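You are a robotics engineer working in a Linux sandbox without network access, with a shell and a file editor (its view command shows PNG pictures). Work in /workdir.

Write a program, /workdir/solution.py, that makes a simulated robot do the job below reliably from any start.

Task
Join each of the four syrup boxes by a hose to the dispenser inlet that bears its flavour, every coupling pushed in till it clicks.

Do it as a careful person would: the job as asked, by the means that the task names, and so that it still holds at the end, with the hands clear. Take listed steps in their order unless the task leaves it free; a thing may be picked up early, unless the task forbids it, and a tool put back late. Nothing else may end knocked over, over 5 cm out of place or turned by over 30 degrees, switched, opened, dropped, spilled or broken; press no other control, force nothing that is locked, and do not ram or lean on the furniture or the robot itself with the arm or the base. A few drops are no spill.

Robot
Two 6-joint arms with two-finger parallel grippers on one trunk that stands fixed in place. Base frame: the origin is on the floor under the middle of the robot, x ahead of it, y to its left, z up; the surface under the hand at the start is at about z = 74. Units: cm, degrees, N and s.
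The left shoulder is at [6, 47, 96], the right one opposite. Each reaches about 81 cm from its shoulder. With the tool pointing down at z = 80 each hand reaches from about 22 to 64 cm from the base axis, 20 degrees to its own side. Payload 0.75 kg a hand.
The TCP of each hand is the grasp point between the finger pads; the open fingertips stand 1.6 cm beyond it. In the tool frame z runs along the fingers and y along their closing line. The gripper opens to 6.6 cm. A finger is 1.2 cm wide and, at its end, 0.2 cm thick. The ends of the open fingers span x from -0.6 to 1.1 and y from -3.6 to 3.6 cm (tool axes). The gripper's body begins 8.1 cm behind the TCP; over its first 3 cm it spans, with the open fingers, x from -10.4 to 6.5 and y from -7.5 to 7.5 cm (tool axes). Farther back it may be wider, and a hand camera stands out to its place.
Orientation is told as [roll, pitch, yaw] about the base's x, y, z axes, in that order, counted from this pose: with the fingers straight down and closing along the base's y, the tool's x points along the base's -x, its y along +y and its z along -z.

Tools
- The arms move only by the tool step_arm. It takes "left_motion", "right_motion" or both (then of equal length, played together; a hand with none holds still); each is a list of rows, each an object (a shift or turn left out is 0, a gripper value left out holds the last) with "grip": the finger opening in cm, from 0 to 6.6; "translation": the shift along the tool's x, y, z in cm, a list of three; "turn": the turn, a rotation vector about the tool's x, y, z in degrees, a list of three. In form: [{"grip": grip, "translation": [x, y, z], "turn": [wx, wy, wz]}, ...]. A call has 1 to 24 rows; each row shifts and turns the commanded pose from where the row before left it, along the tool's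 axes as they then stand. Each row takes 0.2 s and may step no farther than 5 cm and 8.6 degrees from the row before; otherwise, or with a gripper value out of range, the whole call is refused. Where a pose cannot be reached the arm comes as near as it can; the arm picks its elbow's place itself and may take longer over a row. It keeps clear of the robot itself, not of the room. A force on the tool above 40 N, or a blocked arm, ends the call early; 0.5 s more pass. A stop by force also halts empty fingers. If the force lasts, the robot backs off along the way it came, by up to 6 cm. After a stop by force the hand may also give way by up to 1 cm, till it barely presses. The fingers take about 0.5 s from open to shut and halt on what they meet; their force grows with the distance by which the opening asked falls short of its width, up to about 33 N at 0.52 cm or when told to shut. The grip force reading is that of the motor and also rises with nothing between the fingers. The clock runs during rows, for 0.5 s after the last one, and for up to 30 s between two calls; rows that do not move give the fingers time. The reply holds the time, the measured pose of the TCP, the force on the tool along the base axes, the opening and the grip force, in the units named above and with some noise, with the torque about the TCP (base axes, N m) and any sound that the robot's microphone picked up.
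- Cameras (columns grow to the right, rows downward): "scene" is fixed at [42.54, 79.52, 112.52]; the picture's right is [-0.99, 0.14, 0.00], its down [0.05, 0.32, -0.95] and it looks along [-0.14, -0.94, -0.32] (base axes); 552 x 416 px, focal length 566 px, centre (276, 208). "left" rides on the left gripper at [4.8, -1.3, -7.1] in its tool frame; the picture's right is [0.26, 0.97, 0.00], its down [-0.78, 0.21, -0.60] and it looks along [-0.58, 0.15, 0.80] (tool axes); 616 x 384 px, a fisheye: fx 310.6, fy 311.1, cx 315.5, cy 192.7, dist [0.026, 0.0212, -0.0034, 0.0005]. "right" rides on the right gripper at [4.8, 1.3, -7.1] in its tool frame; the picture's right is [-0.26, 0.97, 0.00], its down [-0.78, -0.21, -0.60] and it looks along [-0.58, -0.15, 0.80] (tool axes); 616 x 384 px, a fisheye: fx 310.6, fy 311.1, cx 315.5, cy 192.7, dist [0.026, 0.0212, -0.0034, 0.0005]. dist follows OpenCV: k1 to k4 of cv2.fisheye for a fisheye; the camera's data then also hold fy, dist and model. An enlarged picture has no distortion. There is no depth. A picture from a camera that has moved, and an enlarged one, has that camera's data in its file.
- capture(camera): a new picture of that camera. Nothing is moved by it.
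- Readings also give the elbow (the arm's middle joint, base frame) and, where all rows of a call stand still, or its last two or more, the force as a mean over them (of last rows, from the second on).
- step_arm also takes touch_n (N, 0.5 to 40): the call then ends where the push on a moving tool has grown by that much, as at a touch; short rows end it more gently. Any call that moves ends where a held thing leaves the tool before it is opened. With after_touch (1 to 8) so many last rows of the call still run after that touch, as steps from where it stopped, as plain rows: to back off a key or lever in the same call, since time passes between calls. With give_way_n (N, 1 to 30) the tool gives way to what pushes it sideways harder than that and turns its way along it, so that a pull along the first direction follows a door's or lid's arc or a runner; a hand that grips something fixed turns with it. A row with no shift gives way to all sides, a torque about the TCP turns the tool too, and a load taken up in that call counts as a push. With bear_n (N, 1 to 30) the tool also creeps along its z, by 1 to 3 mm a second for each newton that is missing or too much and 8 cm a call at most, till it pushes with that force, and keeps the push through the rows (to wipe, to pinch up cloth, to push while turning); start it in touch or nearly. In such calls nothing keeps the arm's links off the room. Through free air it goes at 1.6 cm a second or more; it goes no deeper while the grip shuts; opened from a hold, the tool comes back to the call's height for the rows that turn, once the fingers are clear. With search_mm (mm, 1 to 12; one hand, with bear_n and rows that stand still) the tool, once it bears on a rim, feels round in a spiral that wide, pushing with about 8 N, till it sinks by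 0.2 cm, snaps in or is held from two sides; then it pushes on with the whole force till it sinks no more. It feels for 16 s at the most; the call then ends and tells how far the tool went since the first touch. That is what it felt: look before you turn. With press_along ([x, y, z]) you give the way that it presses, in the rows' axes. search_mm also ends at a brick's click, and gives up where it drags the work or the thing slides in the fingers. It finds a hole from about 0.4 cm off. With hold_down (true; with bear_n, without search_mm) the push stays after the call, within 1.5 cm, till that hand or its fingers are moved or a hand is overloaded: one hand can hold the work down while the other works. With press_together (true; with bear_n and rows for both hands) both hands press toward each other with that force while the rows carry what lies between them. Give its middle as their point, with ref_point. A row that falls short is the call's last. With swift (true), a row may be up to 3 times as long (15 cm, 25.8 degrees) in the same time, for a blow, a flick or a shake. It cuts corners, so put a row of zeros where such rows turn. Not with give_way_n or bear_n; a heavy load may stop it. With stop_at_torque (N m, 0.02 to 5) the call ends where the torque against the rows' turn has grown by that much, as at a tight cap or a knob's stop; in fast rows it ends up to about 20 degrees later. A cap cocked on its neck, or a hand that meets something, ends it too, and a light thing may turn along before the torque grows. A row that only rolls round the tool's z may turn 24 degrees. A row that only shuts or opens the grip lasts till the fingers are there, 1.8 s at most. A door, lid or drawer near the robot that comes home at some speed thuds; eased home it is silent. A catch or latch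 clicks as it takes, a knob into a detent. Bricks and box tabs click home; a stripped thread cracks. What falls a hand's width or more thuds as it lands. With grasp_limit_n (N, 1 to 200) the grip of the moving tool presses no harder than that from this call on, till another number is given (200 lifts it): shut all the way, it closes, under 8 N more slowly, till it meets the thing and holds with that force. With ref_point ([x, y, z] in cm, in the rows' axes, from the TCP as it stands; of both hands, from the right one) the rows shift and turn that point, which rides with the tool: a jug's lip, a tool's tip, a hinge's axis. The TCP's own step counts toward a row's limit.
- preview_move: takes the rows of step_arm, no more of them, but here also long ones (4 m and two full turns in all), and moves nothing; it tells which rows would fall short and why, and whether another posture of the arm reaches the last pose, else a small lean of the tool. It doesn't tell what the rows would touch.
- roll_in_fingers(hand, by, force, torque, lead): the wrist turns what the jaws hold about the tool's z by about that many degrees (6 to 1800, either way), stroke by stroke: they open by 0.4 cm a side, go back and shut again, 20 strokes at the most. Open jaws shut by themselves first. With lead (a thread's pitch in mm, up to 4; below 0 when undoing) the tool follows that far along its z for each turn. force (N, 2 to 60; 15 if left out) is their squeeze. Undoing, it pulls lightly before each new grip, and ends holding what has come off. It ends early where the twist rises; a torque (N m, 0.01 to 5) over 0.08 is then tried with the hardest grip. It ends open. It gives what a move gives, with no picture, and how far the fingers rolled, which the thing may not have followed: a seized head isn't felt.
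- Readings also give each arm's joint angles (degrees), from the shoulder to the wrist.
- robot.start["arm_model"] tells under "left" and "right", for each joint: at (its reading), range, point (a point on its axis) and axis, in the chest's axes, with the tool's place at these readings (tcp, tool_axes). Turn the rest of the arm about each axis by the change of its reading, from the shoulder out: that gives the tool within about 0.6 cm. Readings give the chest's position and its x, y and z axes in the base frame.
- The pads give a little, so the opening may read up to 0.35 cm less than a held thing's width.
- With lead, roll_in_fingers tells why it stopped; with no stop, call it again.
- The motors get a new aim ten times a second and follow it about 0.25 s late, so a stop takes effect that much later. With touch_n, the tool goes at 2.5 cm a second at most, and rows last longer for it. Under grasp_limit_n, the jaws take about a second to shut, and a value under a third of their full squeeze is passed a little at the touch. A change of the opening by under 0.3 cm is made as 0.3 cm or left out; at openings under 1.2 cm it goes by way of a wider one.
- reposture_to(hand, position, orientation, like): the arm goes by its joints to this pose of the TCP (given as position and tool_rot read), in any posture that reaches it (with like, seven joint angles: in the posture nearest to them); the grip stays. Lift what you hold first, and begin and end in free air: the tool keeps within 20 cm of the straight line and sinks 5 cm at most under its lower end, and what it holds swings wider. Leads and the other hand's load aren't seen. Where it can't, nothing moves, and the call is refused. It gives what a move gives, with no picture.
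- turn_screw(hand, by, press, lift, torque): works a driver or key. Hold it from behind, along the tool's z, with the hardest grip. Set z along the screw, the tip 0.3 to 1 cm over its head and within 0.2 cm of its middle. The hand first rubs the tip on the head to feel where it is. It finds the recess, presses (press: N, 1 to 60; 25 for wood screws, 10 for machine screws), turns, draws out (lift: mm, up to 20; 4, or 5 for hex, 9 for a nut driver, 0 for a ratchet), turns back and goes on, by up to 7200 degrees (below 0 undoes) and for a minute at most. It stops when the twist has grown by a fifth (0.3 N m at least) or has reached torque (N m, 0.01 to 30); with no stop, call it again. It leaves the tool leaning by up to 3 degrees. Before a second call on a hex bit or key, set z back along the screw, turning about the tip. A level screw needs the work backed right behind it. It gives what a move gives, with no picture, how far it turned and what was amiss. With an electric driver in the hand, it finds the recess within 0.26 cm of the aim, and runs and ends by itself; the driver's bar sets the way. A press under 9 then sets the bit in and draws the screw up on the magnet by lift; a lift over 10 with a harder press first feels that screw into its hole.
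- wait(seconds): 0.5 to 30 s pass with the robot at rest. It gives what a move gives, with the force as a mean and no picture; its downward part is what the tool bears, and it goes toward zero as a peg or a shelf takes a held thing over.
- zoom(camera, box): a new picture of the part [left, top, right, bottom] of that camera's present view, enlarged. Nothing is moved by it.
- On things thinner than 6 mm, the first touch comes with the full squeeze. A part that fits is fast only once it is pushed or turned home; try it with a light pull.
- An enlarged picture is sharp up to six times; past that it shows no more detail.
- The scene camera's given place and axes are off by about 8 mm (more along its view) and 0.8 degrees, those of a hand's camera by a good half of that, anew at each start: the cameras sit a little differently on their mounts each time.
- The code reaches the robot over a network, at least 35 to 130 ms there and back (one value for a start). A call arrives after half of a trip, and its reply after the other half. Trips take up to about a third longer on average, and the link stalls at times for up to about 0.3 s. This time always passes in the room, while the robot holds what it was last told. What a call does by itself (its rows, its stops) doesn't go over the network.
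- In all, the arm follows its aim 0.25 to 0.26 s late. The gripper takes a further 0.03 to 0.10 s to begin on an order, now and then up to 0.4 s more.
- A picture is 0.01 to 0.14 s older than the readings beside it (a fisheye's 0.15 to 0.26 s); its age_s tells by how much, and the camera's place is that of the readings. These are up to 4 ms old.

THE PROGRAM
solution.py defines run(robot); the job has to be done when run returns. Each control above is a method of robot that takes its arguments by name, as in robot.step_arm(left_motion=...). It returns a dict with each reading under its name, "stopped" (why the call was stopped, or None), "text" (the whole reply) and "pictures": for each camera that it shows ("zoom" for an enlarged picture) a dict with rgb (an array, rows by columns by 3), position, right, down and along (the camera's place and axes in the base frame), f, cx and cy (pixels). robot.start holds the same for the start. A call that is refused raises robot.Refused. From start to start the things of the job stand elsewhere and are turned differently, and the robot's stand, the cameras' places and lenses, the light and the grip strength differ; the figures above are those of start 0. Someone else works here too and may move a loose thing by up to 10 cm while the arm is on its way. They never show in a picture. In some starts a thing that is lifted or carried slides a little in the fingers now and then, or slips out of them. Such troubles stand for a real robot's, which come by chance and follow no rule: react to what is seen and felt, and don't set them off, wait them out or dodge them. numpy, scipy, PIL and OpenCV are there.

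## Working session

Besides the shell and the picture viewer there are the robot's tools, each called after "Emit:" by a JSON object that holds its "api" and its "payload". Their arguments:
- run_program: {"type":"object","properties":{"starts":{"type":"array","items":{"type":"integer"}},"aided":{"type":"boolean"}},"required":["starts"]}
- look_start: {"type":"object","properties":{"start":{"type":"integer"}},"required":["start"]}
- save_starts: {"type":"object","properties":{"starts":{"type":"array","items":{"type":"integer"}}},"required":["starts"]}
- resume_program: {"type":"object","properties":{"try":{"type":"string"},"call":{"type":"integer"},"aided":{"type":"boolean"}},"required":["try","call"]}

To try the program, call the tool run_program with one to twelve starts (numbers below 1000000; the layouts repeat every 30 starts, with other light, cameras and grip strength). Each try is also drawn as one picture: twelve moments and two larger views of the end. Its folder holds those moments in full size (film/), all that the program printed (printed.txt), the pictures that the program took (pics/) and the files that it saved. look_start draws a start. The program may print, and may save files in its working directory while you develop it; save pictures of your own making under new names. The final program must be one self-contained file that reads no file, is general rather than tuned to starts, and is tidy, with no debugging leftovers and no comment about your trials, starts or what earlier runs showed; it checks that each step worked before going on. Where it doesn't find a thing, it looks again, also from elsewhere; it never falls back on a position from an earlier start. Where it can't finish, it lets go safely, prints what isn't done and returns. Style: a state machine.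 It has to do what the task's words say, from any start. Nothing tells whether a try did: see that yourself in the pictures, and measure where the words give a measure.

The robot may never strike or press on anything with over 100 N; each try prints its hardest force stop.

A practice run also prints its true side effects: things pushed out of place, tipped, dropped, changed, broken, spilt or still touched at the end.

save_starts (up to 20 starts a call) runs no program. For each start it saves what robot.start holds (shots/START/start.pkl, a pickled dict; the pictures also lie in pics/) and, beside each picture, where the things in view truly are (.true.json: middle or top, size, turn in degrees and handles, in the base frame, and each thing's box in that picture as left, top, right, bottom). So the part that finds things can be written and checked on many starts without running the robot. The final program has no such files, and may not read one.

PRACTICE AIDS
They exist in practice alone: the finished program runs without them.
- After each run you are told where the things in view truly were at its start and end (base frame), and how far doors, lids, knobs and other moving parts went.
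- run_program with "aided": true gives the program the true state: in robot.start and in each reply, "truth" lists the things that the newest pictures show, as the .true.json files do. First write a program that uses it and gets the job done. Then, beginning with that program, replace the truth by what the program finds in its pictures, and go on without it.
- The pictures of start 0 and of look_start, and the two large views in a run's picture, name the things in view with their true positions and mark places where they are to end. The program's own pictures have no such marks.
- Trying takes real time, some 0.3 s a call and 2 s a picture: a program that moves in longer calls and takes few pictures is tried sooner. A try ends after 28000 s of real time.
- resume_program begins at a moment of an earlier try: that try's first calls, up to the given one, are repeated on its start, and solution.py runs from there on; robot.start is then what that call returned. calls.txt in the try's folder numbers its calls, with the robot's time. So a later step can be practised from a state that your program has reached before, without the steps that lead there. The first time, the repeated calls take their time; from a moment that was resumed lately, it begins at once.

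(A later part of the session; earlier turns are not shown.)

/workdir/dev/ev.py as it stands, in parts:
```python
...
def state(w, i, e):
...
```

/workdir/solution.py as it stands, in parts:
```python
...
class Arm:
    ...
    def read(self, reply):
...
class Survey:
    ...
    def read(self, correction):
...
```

View /workdir/dev/check110.png

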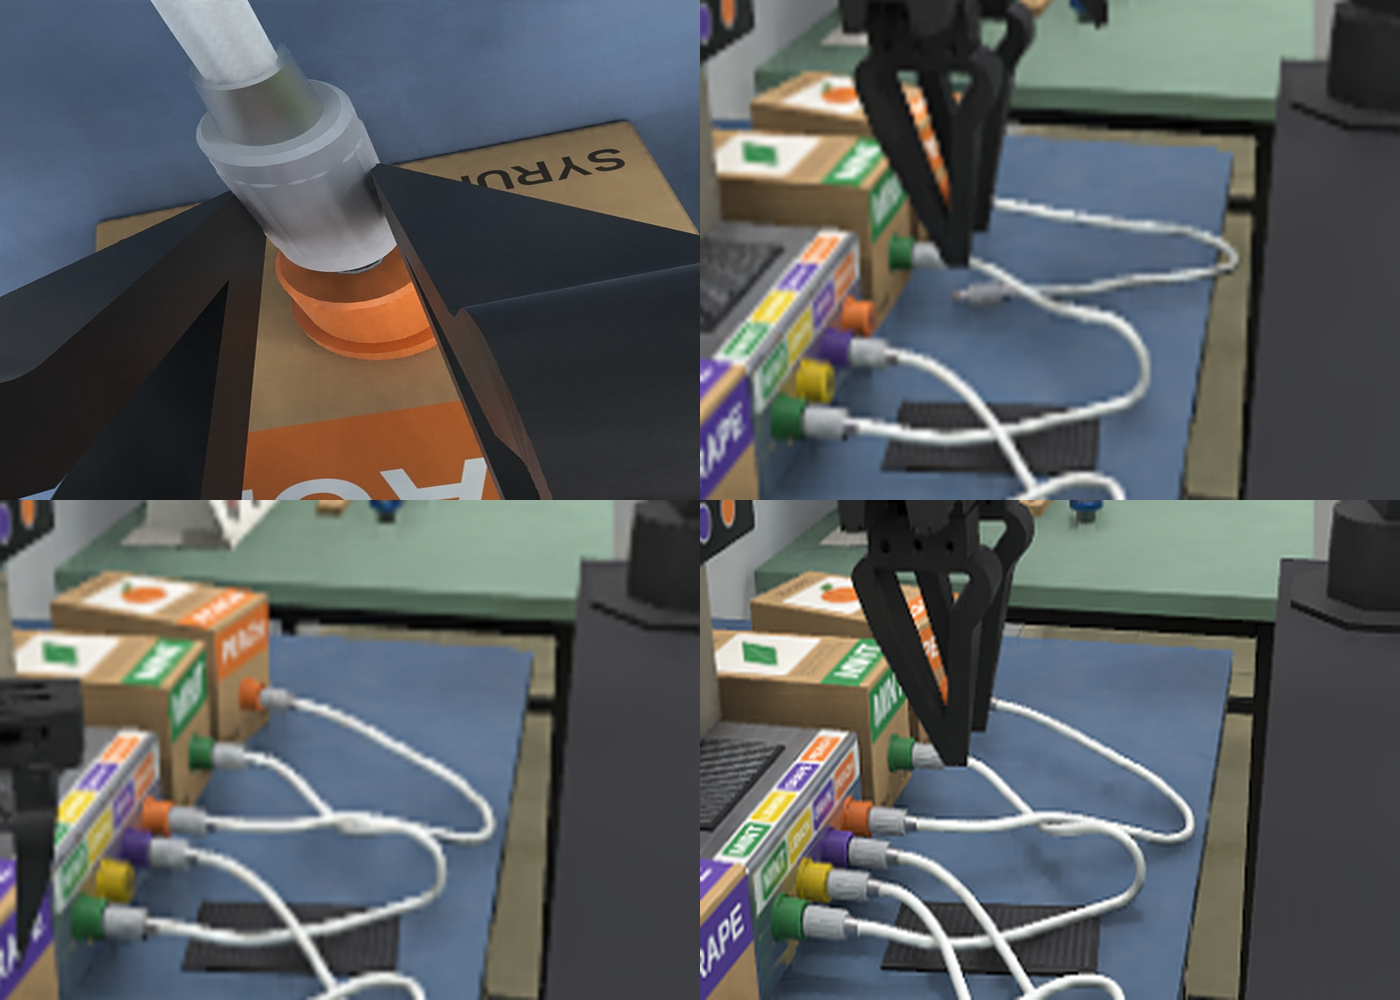

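```bash
cd /workdir; sed -n 1,45p solution.py; sed -n 416,470p solution.py; sed -n 1820,2201p solution.py
```

```text
"""Joins each syrup box by a hose to the dispenser inlet of its flavour.

A hand's camera maps one side of the table, where the hoses are traced and the sockets found by their colours.
A hand then takes one coupling, leads it into its socket by sight and presses until the click is heard.
The state machine that strings this together is the class Job, at the end.

Units are cm and N; angles are in radians, but the hand's tilt, roll and twist in degrees.
Places are in the base frame unless a name says otherwise.
"""
import itertools
from dataclasses import dataclass
from functools import cached_property
from typing import Callable, NamedTuple

import cv2
import numpy as np
from scipy import ndimage
from scipy.spatial.distance import cdist, pdist
from scipy.spatial.transform import Rotation

TABLE = 74.0
SOCKET_HEIGHT = TABLE + 4.2
CARRY_HEIGHT = TABLE + 15
X, Y, UP = np.eye(3)
LEVEL = X + Y


class Setback(Exception):
    """A step did not work; the job goes on from a new look at the table."""


class Covered(Setback):
    """A close look does not show a coupling in the open."""


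class SocketLost(Setback):
    """A socket does not seem to be where it was thought to be."""


class OutOfReach(Setback):
    """The working hand cannot plug into the socket where it finds it."""


# ------------------------------------------------------------------ geometry

class Arm:
    """One arm: its kinematics, its newest readings and the pose that it is told to keep."""
    JOINTS = [0, 1, 3, 4, 5, 6]
    STIFFNESS = np.array([75, 230, 250, 55, 90, 17]) * 100.0
    REACH = 58.5
    LEAST_WRIST_BEND = np.radians(14)
    TRUNK_FRONT, TRUNK_TOP = 16.8, 90

    def __init__(self, robot, name):
        self.robot, self.name = robot, name
        self.side = 1 if name == 'left' else -1
        model = robot.start['arm_model'][name]
        chest = Pose(np.array(robot.start['chest position']), np.array(robot.start['chest axes']).T)
        self.home_angles = np.radians(model['at'])[self.JOINTS]
        self.limits = np.radians(model['range'])[self.JOINTS]
        self.pivots = chest.to_base(np.array(model['point'])[self.JOINTS])
        self.hinges = unit(np.array(model['axis'])[self.JOINTS] @ chest.axes.T)
        self.home = Pose(chest.to_base(np.array(model['tcp'])), chest.axes @ np.array(model['tool_axes']).T)
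        self.shoulder = self.pivots[1]
        self.wrist = self.home.to_tool(self.pivots[4])
        self.clicks = 0
        self.read(robot.start)
        self.aim = self.pose
        self.camera = self.pose.to_tool(np.array(robot.start['pictures'][name]['position']))
        self.camera_error, self.camera_fit = np.zeros(3), 0.0

    def read(self, reply):
        self.reply = reply
        self.clicks += 'snap' in reply['text']
        rotation = Rotation.from_euler('xyz', reply[self.name + '_tool_rot'], degrees=True).as_matrix()
        self.pose = Pose(np.array(reply[self.name + '_position']), rotation @ HAND_DOWN)
        self.angles = np.radians(reply[self.name + '_joint angles'])[self.JOINTS]
        self.opening, self.squeeze = reply[self.name + '_opening'], reply[self.name + '_grasp_force']
        self.force = np.array(reply[self.name + '_force'])

    def forward(self, angles):
        """The tool's pose and the Jacobian at these joint angles."""
        rotation, shift, hinges, pivots = np.eye(3), np.zeros(3), [], []
        steps = turn(self.hinges * (angles - self.home_angles)[:, None])
        for hinge, pivot, step in zip(self.hinges, self.pivots, steps):
            hinges.append(rotation @ hinge)
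            pivots.append(rotation @ pivot + shift)
            rotation = rotation @ step
            shift = pivots[-1] - rotation @ pivot
        pose = Pose(rotation @ self.home.position + shift, rotation @ self.home.axes)
        return pose, np.c_[np.cross(hinges, pose.position - pivots), hinges].T

    def solve(self, pose):
        """The joint angles for a pose, with the elbow up and the wrist bent downward."""
        angles = self.home_angles.copy()
        now, wanted = self.pivots[4] - self.shoulder, pose.to_base(self.wrist) - self.shoulder
        angles[0] += self.hinges[0, 2] * (np.arctan2(wanted[1], wanted[0]) - np.arctan2(now[1], now[0]))
        for _ in range(6):
            reached, jacobian = self.forward(angles)
            wrist = reached.to_base(self.wrist)
class Plan(NamedTuple):
    """Which arm takes the end of which hose how, and the state that follows."""
    cost: float
    hose: Hose
    arm: Arm
    grasp: Grasp
    then: Callable


class Job:
    """A state machine: each state is a method that returns the next one.

    find_the_sockets -> settle_the_order -> look -> choose -> go_to_coupling -> pick, and from there
        [lean_back ->] carry -> insert -> press [-> regrip -> press]    plugs the coupling in,
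        put_down                                                        lays it where it is better taken, or
        draw_free                                                       tugs a hose clear of the others;
    then release -> look, until all is plugged or the rounds are used up -> finish.

    A hose goes to its box first and is then traced from there to its other end, which goes to the inlet.
    """
    # Each look at the table begins a round. A socket that has had so many turns in a row waits for the others.
    MOST_ROUNDS, MOST_TURNS = 60, 14
    # The weight of a hint about a coupling that the hand itself has laid down.
    SURE = 20

    def __init__(self, robot):
        self.robot = robot
        self.arms = {arm.side: arm for arm in (Arm(robot, 'left'), Arm(robot, 'right'))}
        self.corrections = {side: np.eye(3) for side in self.arms}
        self.sockets, self.side_of, self.plugged = {}, {}, set()
        self.order, self.detour, self.hastened = [], [], set()
        self.rounds, self.attempt, self.sockets_in_doubt = 0, 0, True
        self.arm = self.taker = self.arms[-1]
        self.ways = self.leeway = self.survey = self.plugging = None
        self.coupling = self.grasp = self.held = self.socket = self.roll = self.after_pick = self.tug = None
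        self.start_on(None)

    def start_on(self, target):
        """Turns to another socket, and forgets what went wrong with the last."""
        self.failed_grasps, self.phantoms, self.covered, self.failed_ways = [], [], [], []
        self.turns = self.shifts = self.drags = self.doubts = self.regrips = 0
        self.target, self.doubtful, self.hint = target, False, None

    def run(self):
        state = self.find_the_sockets
        while state is not None:
            try:
                state = state()
            except (Setback, self.robot.Refused) as trouble:
                self.attempt += 1
                state = self.recover(state, trouble)

    def recover(self, failed, trouble):
        """The state that follows on a setback."""
        if failed in (self.go_to_coupling, self.pick):
            self.failed_grasps.append((self.coupling, self.grasp))
        if isinstance(trouble, Covered):
            self.covered.append(self.coupling)
        if isinstance(trouble, SocketLost):
            self.sockets_in_doubt = True
        if isinstance(trouble, OutOfReach):
            self.failed_ways += [(self.arm, tilt) for tilt in TILTS] * 4
        if failed in (self.lean_back, self.carry, self.insert, self.press, self.regrip):
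            self.failed_ways.append((self.arm, self.grasp.tilt))
            if self.plugging and self.plugging.inside:
                return self.regrip if self.regrips < 3 else self.release
            if 0.3 < self.arm.opening < 2.1:
                return self.put_down
        if failed == self.release:
            return self.look
        return None if failed == self.finish else self.release

    def use(self, arm):
        """Makes this the working arm, with the other out of its way."""
        if arm is not self.arm:
            other = self.arms[-arm.side]
            other.travel(Pose(np.array([30, 42 * other.side, 104]), hand_axes(X, 0)))
            self.arm = arm

    def survey_side(self, side):
        self.use(self.arms[side])
        pictures = look_over(self.arm, middle_of_inlets(self.sockets)[1], self.attempt, self.hint)
        self.survey = Survey(side, pictures, self.corrections[side], self.sockets, self.plugged)
        self.sockets = self.survey.sockets

    def amend(self, surveyed, found):
        """Lets what the hand has found from nearby correct this survey and the later ones of its side."""
        self.survey.amend(surveyed, found)
        self.corrections[self.survey.side], self.sockets = self.survey.correction, self.survey.sockets

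    @property
    def anchor(self):
        """The socket that holds the other end of the hose for the target, or None."""
        return next((key for key in self.plugged if key[0] == self.target[0]), None)

    @property
    def others(self):
        """For a second hose with a free end on this side: the socket that holds its other end, or None if it is loose."""
        flavours = [name for name in FLAVOURS if self.side_of[name] == self.side_of[self.target[0]] and name != self.target[0]]
        return [(name, 'box') if (name, 'box') in self.plugged else None
                for name in flavours if (name, 'inlet') not in self.plugged]

    def hose_in_the_way(self, hose):
        """The loose hose that is to wait aside before this one is taken, and the hose to part it from; None for either."""
        survey = self.survey
        if not self.anchor and survey.is_slipping(hose):
            return None, None
        if self.others != [None]:
            return (None if self.anchor or self.others else hose), None
        if not self.anchor:
            return next(((front, rear) for _, rear, front in survey.loose_pairs()), (None, None))
        spare = min(survey.second_hoses(hose), key=lambda way: way.cost, default=None)
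        return (spare, hose) if spare and spare.cost < UNTRACED else (None, None)

    def make_detour(self, tangled):
        """Settles what goes before the usual order; returns whether this target has to wait for that.

        A hose that is tangled with a plugged one gets swept to the table's edge. It is seen to at once, as is
        done before the inlet, and if it does not come free it goes to its own box, so that it cannot fall.
        """
        flavour, side = self.target[0], self.survey.side
        if not self.anchor:
            self.detour = [(flavour, 'box'), (flavour, 'inlet')] * tangled
            return False
        waits, self.detour = bool(self.detour), []
        if tangled and side not in self.hastened:
            self.hastened.add(side)
            self.detour = [(name, 'box') for name in FLAVOURS if self.side_of[name] == side]
        return waits or bool(self.detour)

    def best_fetch(self, hoses):
        """How to bring the end of the likeliest hose that allows it into the open; None if none does."""
        survey, anchor = self.survey, self.survey.plugged.get(self.anchor)
        for hose in [hose for hose in hoses[:3] if hose.cost < hoses[0].cost + 8 or not self.anchor]:
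            if anchor and hose.hangs(survey.edge) and len(hose.path) < 0.7 * HOSE_LENGTH:
                fetch = cheapest(hauls(hose, self.arms[survey.side], survey, anchor, self.failed_grasps))
            else:
                places = self.places_for(hose.end)
                fetch = cheapest(fetch for arm in self.arms.values()
                                 for fetch in fetches(hose, arm, survey, places, anchor, self.failed_grasps))
            if fetch is not None:
                return fetch
        return None

    def places_for(self, coupling):
        spare = min(2 * self.shifts + 3, 8)
        return resting_places(self.survey, self.taker, spare, coupling, self.survey.plugged.get(self.anchor))

    def find_ways(self):
        """Notes what it costs each arm, for each tilt of its hand, to plug into the target with the most leeway to be had."""
        for self.leeway in (1, 0, -1):
            found = {(arm, tilt): self.best_roll(arm, self.sockets[self.target], nominal_hold(tilt), self.leeway)
                     for arm in self.arms.values() for tilt in TILTS}
            self.ways = {way: best[0] + 2 * self.failed_ways.count(way) for way, best in found.items() if best is not None}
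            if self.ways:
                self.taker = min(self.ways, key=self.ways.get)[0]
                return
        raise SocketLost('no hand reaches the socket')

    def best_roll(self, arm, socket, held, spare):
        return plugging_roll(arm, self.survey, self.target, socket, held, max(spare, -1))

    def candidates(self):
        """The hoses whose ends may serve for the target, the best first; notes whether the best is in doubt."""
        survey, anchor, others = self.survey, self.anchor, self.others
        hoses = survey.far_ends(anchor, self.hint, others) if anchor else survey.first_ends(others == [None])
        # No box may get the free end of its neighbour's hose.
        foreign = survey.far_ends(others[0], None, [None]) if any(others) and not anchor else []
        ranked = []
        for hose in hoses:
            risk = sum(max(0, foreign[0].cost + 10 - way.cost) for way in foreign if same_coupling(way.end, hose.end))
            misses = sum(distance(hose.end, place) < 3 for place in self.phantoms)
            if risk < 7:
                ranked.append(hose.dearer(4 * risk + 8 * misses * (1 - survey.certainty(hose.end))))
        if not ranked:
            raise Setback('no coupling is to be seen')
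        best, *rest = sorted(ranked, key=lambda hose: hose.cost)
        rivalled = any(hose.cost < best.cost + 4 and (distance(hose.end, best.end) > 7 or survey.certainty(hose.end) > 0)
                       for hose in rest)
        known = self.hint and self.hint.weight == self.SURE and distance(self.hint.place, best.end) < 4.5
        near_foreign = any(distance(way.end, best.end) < 3.5 and way.cost < foreign[0].cost + 6 for way in foreign)
        self.doubtful = self.doubts < 3 and bool(anchor and others and rivalled and not known or near_foreign)
        return [best] + rest

    def best_plan(self, hoses):
        """The best way to take the end of one of these hoses, or None. An end that is in doubt is only laid in the open."""
        survey, options, plans = self.survey, [], []
        for arm in self.arms.values():
            options.append((8 if arm is self.taker else 10, arm, SHIFTING_GRASPS, self.put_down))
        for (arm, tilt), cost in [] if self.doubtful else self.ways.items():
            cost -= min(self.ways.values())
            options.append((cost, arm, [grasp for grasp in PLUGGING_GRASPS if grasp.tilt == tilt], self.carry))
            options.append((cost + 6, arm, PIVOTING_GRASPS, self.lean_back))
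        # Any loose hose will do for a box. An end that is not seen at all gives way to one that is nearly as likely.
        margin = np.inf if not self.anchor else 4 if hoses[0].hangs(survey.edge) else 0
        for hose in [hose for hose in hoses if hose.cost <= hoses[0].cost + margin]:
            misses = sum(distance(hose.end, place) < 3 or survey.certainty(hose.end) < 0.4 for place in self.covered)
            for cost, arm, grasps, then in options:
                found = best_grasp(arm, survey, hose.end, grasps, self.failed_grasps)
                if found is not None:
                    plans.append(Plan(hose.cost + cost + found[0] + 20 * misses, hose, arm, found[1], then))
        return cheapest(plans)

    def settle_on(self, arm, coupling, grasp, after_pick):
        self.coupling, self.grasp, self.after_pick = coupling, grasp, after_pick
        self.use(arm)
        return self.go_to_coupling

    # ---- states

    def find_the_sockets(self):
        """Finds all sockets anew. If that fails, the job goes on with those found before, if any."""
        self.rounds += 1
        if self.rounds > (self.MOST_ROUNDS if self.sockets else 8):
            return self.finish
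        self.sockets_in_doubt, areas = not self.sockets, {}
        middle = middle_of_inlets(self.sockets)[1] if self.sockets else 0
        for side, arm in self.arms.items():
            self.use(arm)
            areas[side] = socket_map(look_over(arm, middle, self.attempt))
        self.sockets, self.sockets_in_doubt = find_sockets(areas), False
        return self.settle_the_order

    def settle_the_order(self):
        middle = middle_of_inlets(self.sockets)[1]
        aside = {flavour: self.sockets[flavour, 'box'].origin[1] - middle for flavour in FLAVOURS}
        self.side_of = {flavour: int(np.sign(aside[flavour])) for flavour in FLAVOURS}
        # The inner boxes come first, and of each pair the one whose hose has to change hands, while there is room for that.
        by_distance = sorted(FLAVOURS, key=lambda flavour: abs(aside[flavour]))
        flavours = sorted(by_distance, key=lambda flavour: (flavour in by_distance[2:], aside[flavour] * (middle + 2) > 0))
        self.order = [(flavour, kind) for kind in ('box', 'inlet') for flavour in flavours[:2]]
        self.order += itertools.product(flavours[2:], ('box', 'inlet'))
        return self.look

    def look(self):
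        if self.sockets_in_doubt:
            return self.find_the_sockets
        self.rounds += 1
        if self.turns >= self.MOST_TURNS:
            self.order.sort(key=lambda key: key[0] == self.target[0])
            self.detour, self.turns = [], 0
        target = next((key for key in self.detour + self.order if key not in self.plugged), None)
        if target is None or self.rounds > self.MOST_ROUNDS:
            return self.finish
        if target != self.target:
            self.start_on(target)
        self.turns += 1
        self.survey_side(self.side_of[self.target[0]])
        if self.survey.empty_sockets():
            self.plugged -= self.survey.empty_sockets()
            self.start_on(None)
            return self.look
        return self.choose

    def choose(self):
        """Settles which hand takes which coupling how, or which hose has to be tugged aside first."""
        survey, hoses = self.survey, self.candidates()
        self.find_ways()
        plan = self.best_plan(hoses)
        spare, other = self.hose_in_the_way(plan.hose if plan else hoses[0])
        tangled = bool(other) and survey.are_tangled(spare, other)
        lifted = tangled and bool(self.anchor)
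        if spare and (lifted or not survey.is_parked(spare)) and self.drags < 3:
            self.tug = best_parking(spare, other, lifted, self.arms[survey.side], survey, self.failed_grasps)
            if self.tug is not None:
                self.drags += 1
                return self.settle_on(self.tug.arm, self.tug.stretch, self.tug.grasp, self.draw_free)
        if self.others == [None] and self.make_detour(tangled):
            return self.look
        self.doubts += self.doubtful
        if self.doubtful and self.doubts == 1:
            raise Setback('it is not clear which coupling ends the hose')
        if plan is None or plan.cost > hoses[0].cost + 20:
            self.tug = self.best_fetch(hoses)
            if self.tug is not None and (plan is None or self.tug.cost + 14 < plan.cost):
                return self.settle_on(self.tug.arm, self.tug.stretch, self.tug.grasp, self.draw_free)
        if plan is None:
            raise Setback('no coupling can be grasped')
        return self.settle_on(plan.arm, plan.hose.end, plan.grasp, plan.then)

    def go_to_coupling(self):
        found = approach(self.arm, self.survey, self.coupling, self.grasp)
        if not self.grasp.on_hose:
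            self.amend(self.coupling.at(COUPLING.middle), found.at(COUPLING.middle))
        self.coupling = found
        return self.pick

    def pick(self):
        self.held = take(self.arm, self.coupling, self.grasp)
        if not self.grasp.on_hose:
            lift(self.arm, self.held, self.grasp)
        return self.after_pick

    def draw_free(self):
        """Tugs at the hose. The next look tells what that has done; a further tug will take hold elsewhere."""
        self.failed_grasps.append((self.coupling, self.grasp))
        self.phantoms, self.covered, self.hint = self.phantoms + self.covered, [], self.tug.hint or self.hint
        pull(self.arm, self.tug)
        return self.release

    def lean_back(self):
        """Gives the hand the tilt that plugging calls for, without letting go of the coupling."""
        self.taker, tilt = min((way for way in self.ways if way[0] is self.arm), key=self.ways.get)
        leaning = self.grasp._replace(tilt=tilt)
        place, pose = best_laying(self.arm, self.survey, leaning, self.places_for(self.coupling))
        pivot(self.arm, pose)
        self.grasp, self.held = leaning, place.to_tool(pose)
        lift(self.arm, self.held, self.grasp)
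        return self.carry

    def carry(self):
        """Brings the coupling to above the socket, and finds the socket and the roll of the hand for it."""
        arm, (flavour, kind), guess = self.arm, self.target, self.sockets[self.target]
        way = self.best_roll(arm, guess, nominal_hold(self.grasp.tilt), self.leeway - 1)
        if way is None:
            raise OutOfReach('the socket is out of reach')
        arm.renew_aim()
        self.held, self.socket = find_socket(arm, self.held, flavour, guess, way[1])
        check_grip(arm, self.grasp)
        if kind == 'inlet':
            self.amend(guess.origin, self.socket.origin)
        else:
            self.sockets[self.target] = Line(np.r_[self.socket.origin[:2], SOCKET_HEIGHT], unit(self.socket.axis * LEVEL))
        way = self.best_roll(arm, self.socket, self.held, self.leeway - 1)
        tilt = tilt_of(self.held)
        if -self.held.origin @ self.held.axis < 2.45 or tilt > 45 or way is None and abs(tilt - self.grasp.tilt) > 5:
            raise Setback('the coupling cannot be plugged in as it lies in the fingers')
        if way is None:
            raise OutOfReach('the socket is out of reach')
        self.roll = way[1]
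        if kind == 'box' and self.others != [None]:
            # The hose's other end hangs under the hand; it is set down aside, where it will stay clear of the plug.
            aside = plugging_pose(self.held, self.socket, 5.5, self.roll).shifted(UP - 5 * self.survey.side * Y)
            if arm.reaches(aside) and self.survey.obstacles.hand_clearance(aside, 2) > 1:
                arm.travel(aside, step=3)
        return self.insert

    def insert(self):
        self.plugging = Plugging(self.arm, self.held, self.socket, self.target[0], self.roll)
        self.plugging.rehearse()
        return self.press

    def press(self):
        for _ in range(3):
            if not self.plugging.inside:
                self.plugging.line_up()
            if self.plugging.press_home():
                self.plugged.add(self.target)
                return self.release
        raise Setback('the coupling does not click')

    def regrip(self):
        self.regrips += 1
        self.plugging.take_again()
        return self.press

    def put_down(self):
        arm, survey = self.arm, self.survey
        if arm.pose.position[2] < CARRY_HEIGHT - 3:
            back = arm.aim.shifted(3 * self.held.to_base(arm.aim).axis)
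            arm.follow([back, back.raised_to(CARRY_HEIGHT)], step=2)
        place, pose = best_laying(arm, survey, self.grasp, self.places_for(self.coupling))
        self.hint, self.shifts = Hint(place, 0 if self.doubtful else self.SURE), self.shifts + 1
        lay_down(arm, pose)
        return self.release

    def release(self):
        self.plugging = None
        let_go(self.arm)
        return self.look

    def finish(self):
        for side in self.arms:
            self.use(self.arms[side])
        for flavour, kind in itertools.product(FLAVOURS, ('box', 'inlet')):
            if (flavour, kind) not in self.plugged:
                print(f'Not done: no coupling has clicked into the {flavour} {kind}.')


def run(robot):
    Job(robot).run()
```

```bash
cd /workdir; grep -n "raise " solution.py; cat dev/final.py; ls dev/parts; cat dev/dbg.py | head -80
```

```text
522:                raise Setback(self.reply['stopped'] or 'a pose is out of reach')
660:        raise Setback('the inlets are not in sight')
687:        raise Setback('not all sockets are in sight')
699:        raise SocketLost('the sockets are not in sight')
1373:    raise Setback('there is no place to lay the coupling down')
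1524:        raise Setback('the hoses no longer lie as they did')
1540:    raise Covered('the coupling does not lie open where it was')
1551:        raise Setback('the hose does not lie where it was')
1587:        raise Setback('a finger has come down on something')
1624:            raise Setback('the hose is caught')
1631:        raise Setback('the fingers do not hold what they should')
1699:    raise SocketLost('the socket is not to be seen')
1717:        raise Setback('the socket is lost from sight')
1800:            raise Setback('the coupling neither clicks nor comes out')
1977:        raise SocketLost('no hand reaches the socket')
1995:            raise Setback('no coupling is to be seen')
2091:            raise Setback('it is not clear which coupling ends the hose')
2097:            raise Setback('no coupling can be grasped')
2135:            raise OutOfReach('the socket is out of reach')
2146:            raise Setback('the coupling cannot be plugged in as it lies in the fingers')
2148:            raise OutOfReach('the socket is out of reach')
2169:        raise Setback('the coupling does not click')
"""writes /workdir/solution.py without the development hooks"""
import glob,re,ast
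src=''.join(open(f).read() for f in sorted(glob.glob('/workdir/dev/parts/*.py')))
src='\n'.join(l for l in src.split('\n') if not re.match(r'\s*(note|keep)\(',l))
src=re.sub(r'\n+(# -{30,} )',r'\n\n\n\1',src).rstrip()+'\n'
tree=ast.parse(src); open('/workdir/solution.py','w').write(src)
names=[n.id for n in ast.walk(tree) if isinstance(n,ast.Name) and isinstance(n.ctx,ast.Load)]+[n.attr for n in ast.walk(tree) if isinstance(n,ast.Attribute) and isinstance(n.ctx,ast.Load)]
for n in ast.walk(tree):
    if isinstance(n,(ast.FunctionDef,ast.ClassDef)) and n.name not in names and not n.name.startswith('__'): print('unused def',n.name)
    if isinstance(n,ast.Attribute) and isinstance(n.ctx,ast.Store) and n.attr not in names: print('unused attr',n.attr)
    if isinstance(n,ast.FunctionDef):
        loads={m.id for m in ast.walk(n) if isinstance(m,ast.Name) and isinstance(m.ctx,ast.Load)}
        for m in ast.walk(n):
            if isinstance(m,ast.Name) and isinstance(m.ctx,ast.Store) and m.id not in loads and m.id!='_': print('unused local',n.name,m.id)
        for a in n.args.args:
            if a.arg not in loads and a.arg!='self': print('unused arg',n.name,a.arg)
import builtins
stores={n.id for n in ast.walk(tree) if isinstance(n,ast.Name) and isinstance(n.ctx,ast.Store)}|{n.name for n in ast.walk(tree) if isinstance(n,(ast.FunctionDef,ast.ClassDef,ast.ExceptHandler))}|{n.arg for n in ast.walk(tree) if isinstance(n,ast.arg)}|{(n.asname or n.name) for n in ast.walk(tree) if isinstance(n,ast.alias)}|set(dir(builtins))
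print('undefined',{n.id for n in ast.walk(tree) if isinstance(n,ast.Name)}-stores,'| unused globals',[t.id for n in tree.body if isinstance(n,ast.Assign) for t in ast.walk(n) if isinstance(t,ast.Name) and t.id not in names])
print(len(src.splitlines()),'lines; long:',[i+1 for i,l in enumerate(src.splitlines()) if len(l)>128])
a_head.py
b_vision.py
c_arm.py
d_map.py
e_plan.py
f_hand.py
g_job.py
# ---- development helpers
import pickle
np.set_printoptions(precision=2, suppress=True, linewidth=220)
def fmt(a):
    if isinstance(a, Line): return f'L({a.origin} {a.axis})'
    if isinstance(a, (float, np.floating)): return f'{a:.2f}'
    return str(a)
def note(*a):
    with open('log.txt', 'a') as f: print(*[fmt(x) for x in a], f'#{_count[0]}', file=f)
_count = [0]
def save_img(name, rgb):
    _count[0] += 1
    cv2.imwrite(f'd{_count[0]:03d}_{name}.jpg', rgb[..., ::-1], [1, 88])
def draw_fit(picture, shape, line, text=''):
    im = (255 * (picture.rgb / 255.) ** 0.7).astype('u1').copy()
    im[~picture.clear, 2] = 120
    for u in picture.project(shape.outline(line, picture.eye)[0]):
        if np.isfinite(u).all() and np.abs(u).max() < 5000: cv2.circle(im, (int(u[0]), int(u[1])), 1, (255, 0, 0), -1)
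    cv2.putText(im, text, (5, 40), 0, 0.8, (255, 255, 0), 2)
    return im
_locate, _refine, _inside = locate, refine, [0]
def locate(picture, shape, *a, **k):
    _inside[0] = 1; r = _locate(picture, shape, *a, **k); _inside[0] = 0
    if r[1] < 0.65 and shape in (SOCKET, COUPLING):
        st = {**{k: v for k, v in picture.__dict__.items() if k not in ('log', 'rgb', 'clear')}, 'rgb': cv2.imencode('.png', picture.rgb)[1], 'clear': np.packbits(picture.clear)}
        pickle.dump((st, shape is SOCKET, tuple(a[0])), open(f'l{_count[0] + 1:03d}.pkl', 'wb'))
    save_img('loc_' + ('S' if shape is SOCKET else 'C'), draw_fit(picture, shape, r[0], f'{r[1]:.2f}')); return r
def refine(picture, shape, *a, **k):
    r = _refine(picture, shape, *a, **k)
    if not _inside[0]: save_img('ref_' + ('S' if shape is SOCKET else 'C'), draw_fit(picture, shape, r[0], f'{r[1]:.2f}'))
    return r
def truth_marks(things, C=None, S=None):
    C = [] if C is None else C; S = {} if S is None else S
    for t in things:
        if t['name'] == 'syrup hose': hose = t
        if 'coupling' in t['name']:
            c = np.array(t['centre']); k = np.array(hose['corners']); d = np.linalg.norm(k - c, axis=1); a = unit(k[d.argmin()] - c)
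            if d.min() < 3.2 and not any(np.linalg.norm(o.at(2.85) - c) < 1 for o in C): C.append(Line(c - 2.85 * a, a))
        if 'box' in t['name']:
            a = heading(np.radians(t['yaw'] + 90)); S[t['name'].split()[0], 'box'] = Line(np.array([*t['centre'][:2], 78.2]) - 11.6 * a, a)
        if 'disp' in t['name']:
            for n, dy in zip(('mint', 'lemon', 'grape', 'peach'), (7.5, 2.5, -2.5, -7.5)): S[n, 'inlet'] = Line(np.array([t['centre'][0] - 11.6, t['centre'][1] + dy, 78.2]), X)
    return C, S

def topdown(m, im=None, k=2):
    if im is None: im=np.clip(np.exp(m.log)-15,0,255).astype('u1')
    elif im.ndim==2: im=np.dstack([(np.clip(im,0,1)*255).astype('u1')]*3)
    out=cv2.resize(np.ascontiguousarray(np.swapaxes(im,0,1)[::-1,::-1]),None,fx=k,fy=k)
    def px(p):
        c=(np.asarray(p)[...,:2]-m.low)/m.CELL*k
        return np.stack([out.shape[1]-c[...,1],out.shape[0]-c[...,0]],-1).round().astype(int)
    return out,px
_kept = {}
def draw_survey(s, ends=(), coupling=None, text=''):
    im, px = topdown(s.map, k=1.5)
    for k, l in s.sockets.items(): cv2.line(im, px(s.map.image_of(l.origin)), px(s.map.image_of(l.at(2))), (0, 0, 0), 1)
    for c in s.loose: cv2.circle(im, px(c.at(3.1)), 1 + int(2.5 * s.certainty(c)), (0, 160, 0), -1)
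    cv2.line(im, px([s.edge, -99]), px([s.edge, 99]), (255, 128, 0), 1)
    for hose, col in zip(ends[:2], ((255, 0, 0), (0, 0, 255))):
        if len(hose.path) > 1: cv2.polylines(im, [px(hose.path)], False, col, 1)
    for _, path, end, cost in ends[:3]:
        cv2.putText(im, f'{cost:.0f}', px(end.at(-1.5)), 0, .5, (255, 255, 0), 1)
    if coupling is not None: cv2.circle(im, px(coupling.at(3.1)), 13, (255, 0, 255), 1)
    cv2.putText(im, text, (5, im.shape[0] - 8), 0, .55, (255, 255, 0), 2)
    return im
_truths = []
_picture = Arm.picture
def _pic(self):
    r = self.robot.capture(camera=self.name); _truths.append(r.get('truth')); del _truths[:-5]
    return self.develop(r['pictures'][self.name])
Arm.picture = _pic
def true_hoses(truths):
    H = {}
    for t in truths:
        if isinstance(t, dict): t = t.get('things') or sum([v for v in t.values() if isinstance(v, list)], [])
        hose = None
        for x in t or []:
            if x['name'] == 'syrup hose':
                c = np.array(x['centre']); hose = next((k for k in H if np.linalg.norm(c - k) < 0.6), tuple(c)); H.setdefault(hose, [])
            if 'coupling' in x['name'] and hose is not None and not any(np.linalg.norm(np.array(x['centre']) - o) < 0.6 for o in H[hose]): H[hose].append(np.array(x['centre']))
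```

```bash
cd /workdir; grep -n -A10 "    def run(self):" dev/parts/g_job.py; python3 - <<'E'
p='dev/parts/g_job.py'; s=open(p).read()
old="                self.attempt += 1\n"
assert s.count(old)==1
s=s.replace(old,"                print(f'Setback in the step {state.__name__}: {trouble}')\n"+old)
open(p,'w').write(s)
E
python3 dev/final.py; diff dev/final_063.py solution.py; cp solution.py dev/final_064.py
```

```text
47:    def run(self):
48-        state = self.find_the_sockets
49-        while state is not None:
50-            note(f'[{max(a.reply["time"] for a in self.arms.values()):.0f}]', state.__name__)
51-            try:
52-                state = state()
53-            except (Setback, self.robot.Refused) as trouble:
54-                note('SETBACK', state.__name__, trouble)
55-                self.attempt += 1
56-                state = self.recover(state, trouble)
57-
unused arg outline eye
undefined set() | unused globals []
2201 lines; long: []
1868a1869
>                 print(f'Setback in the step {state.__name__}: {trouble}')
```

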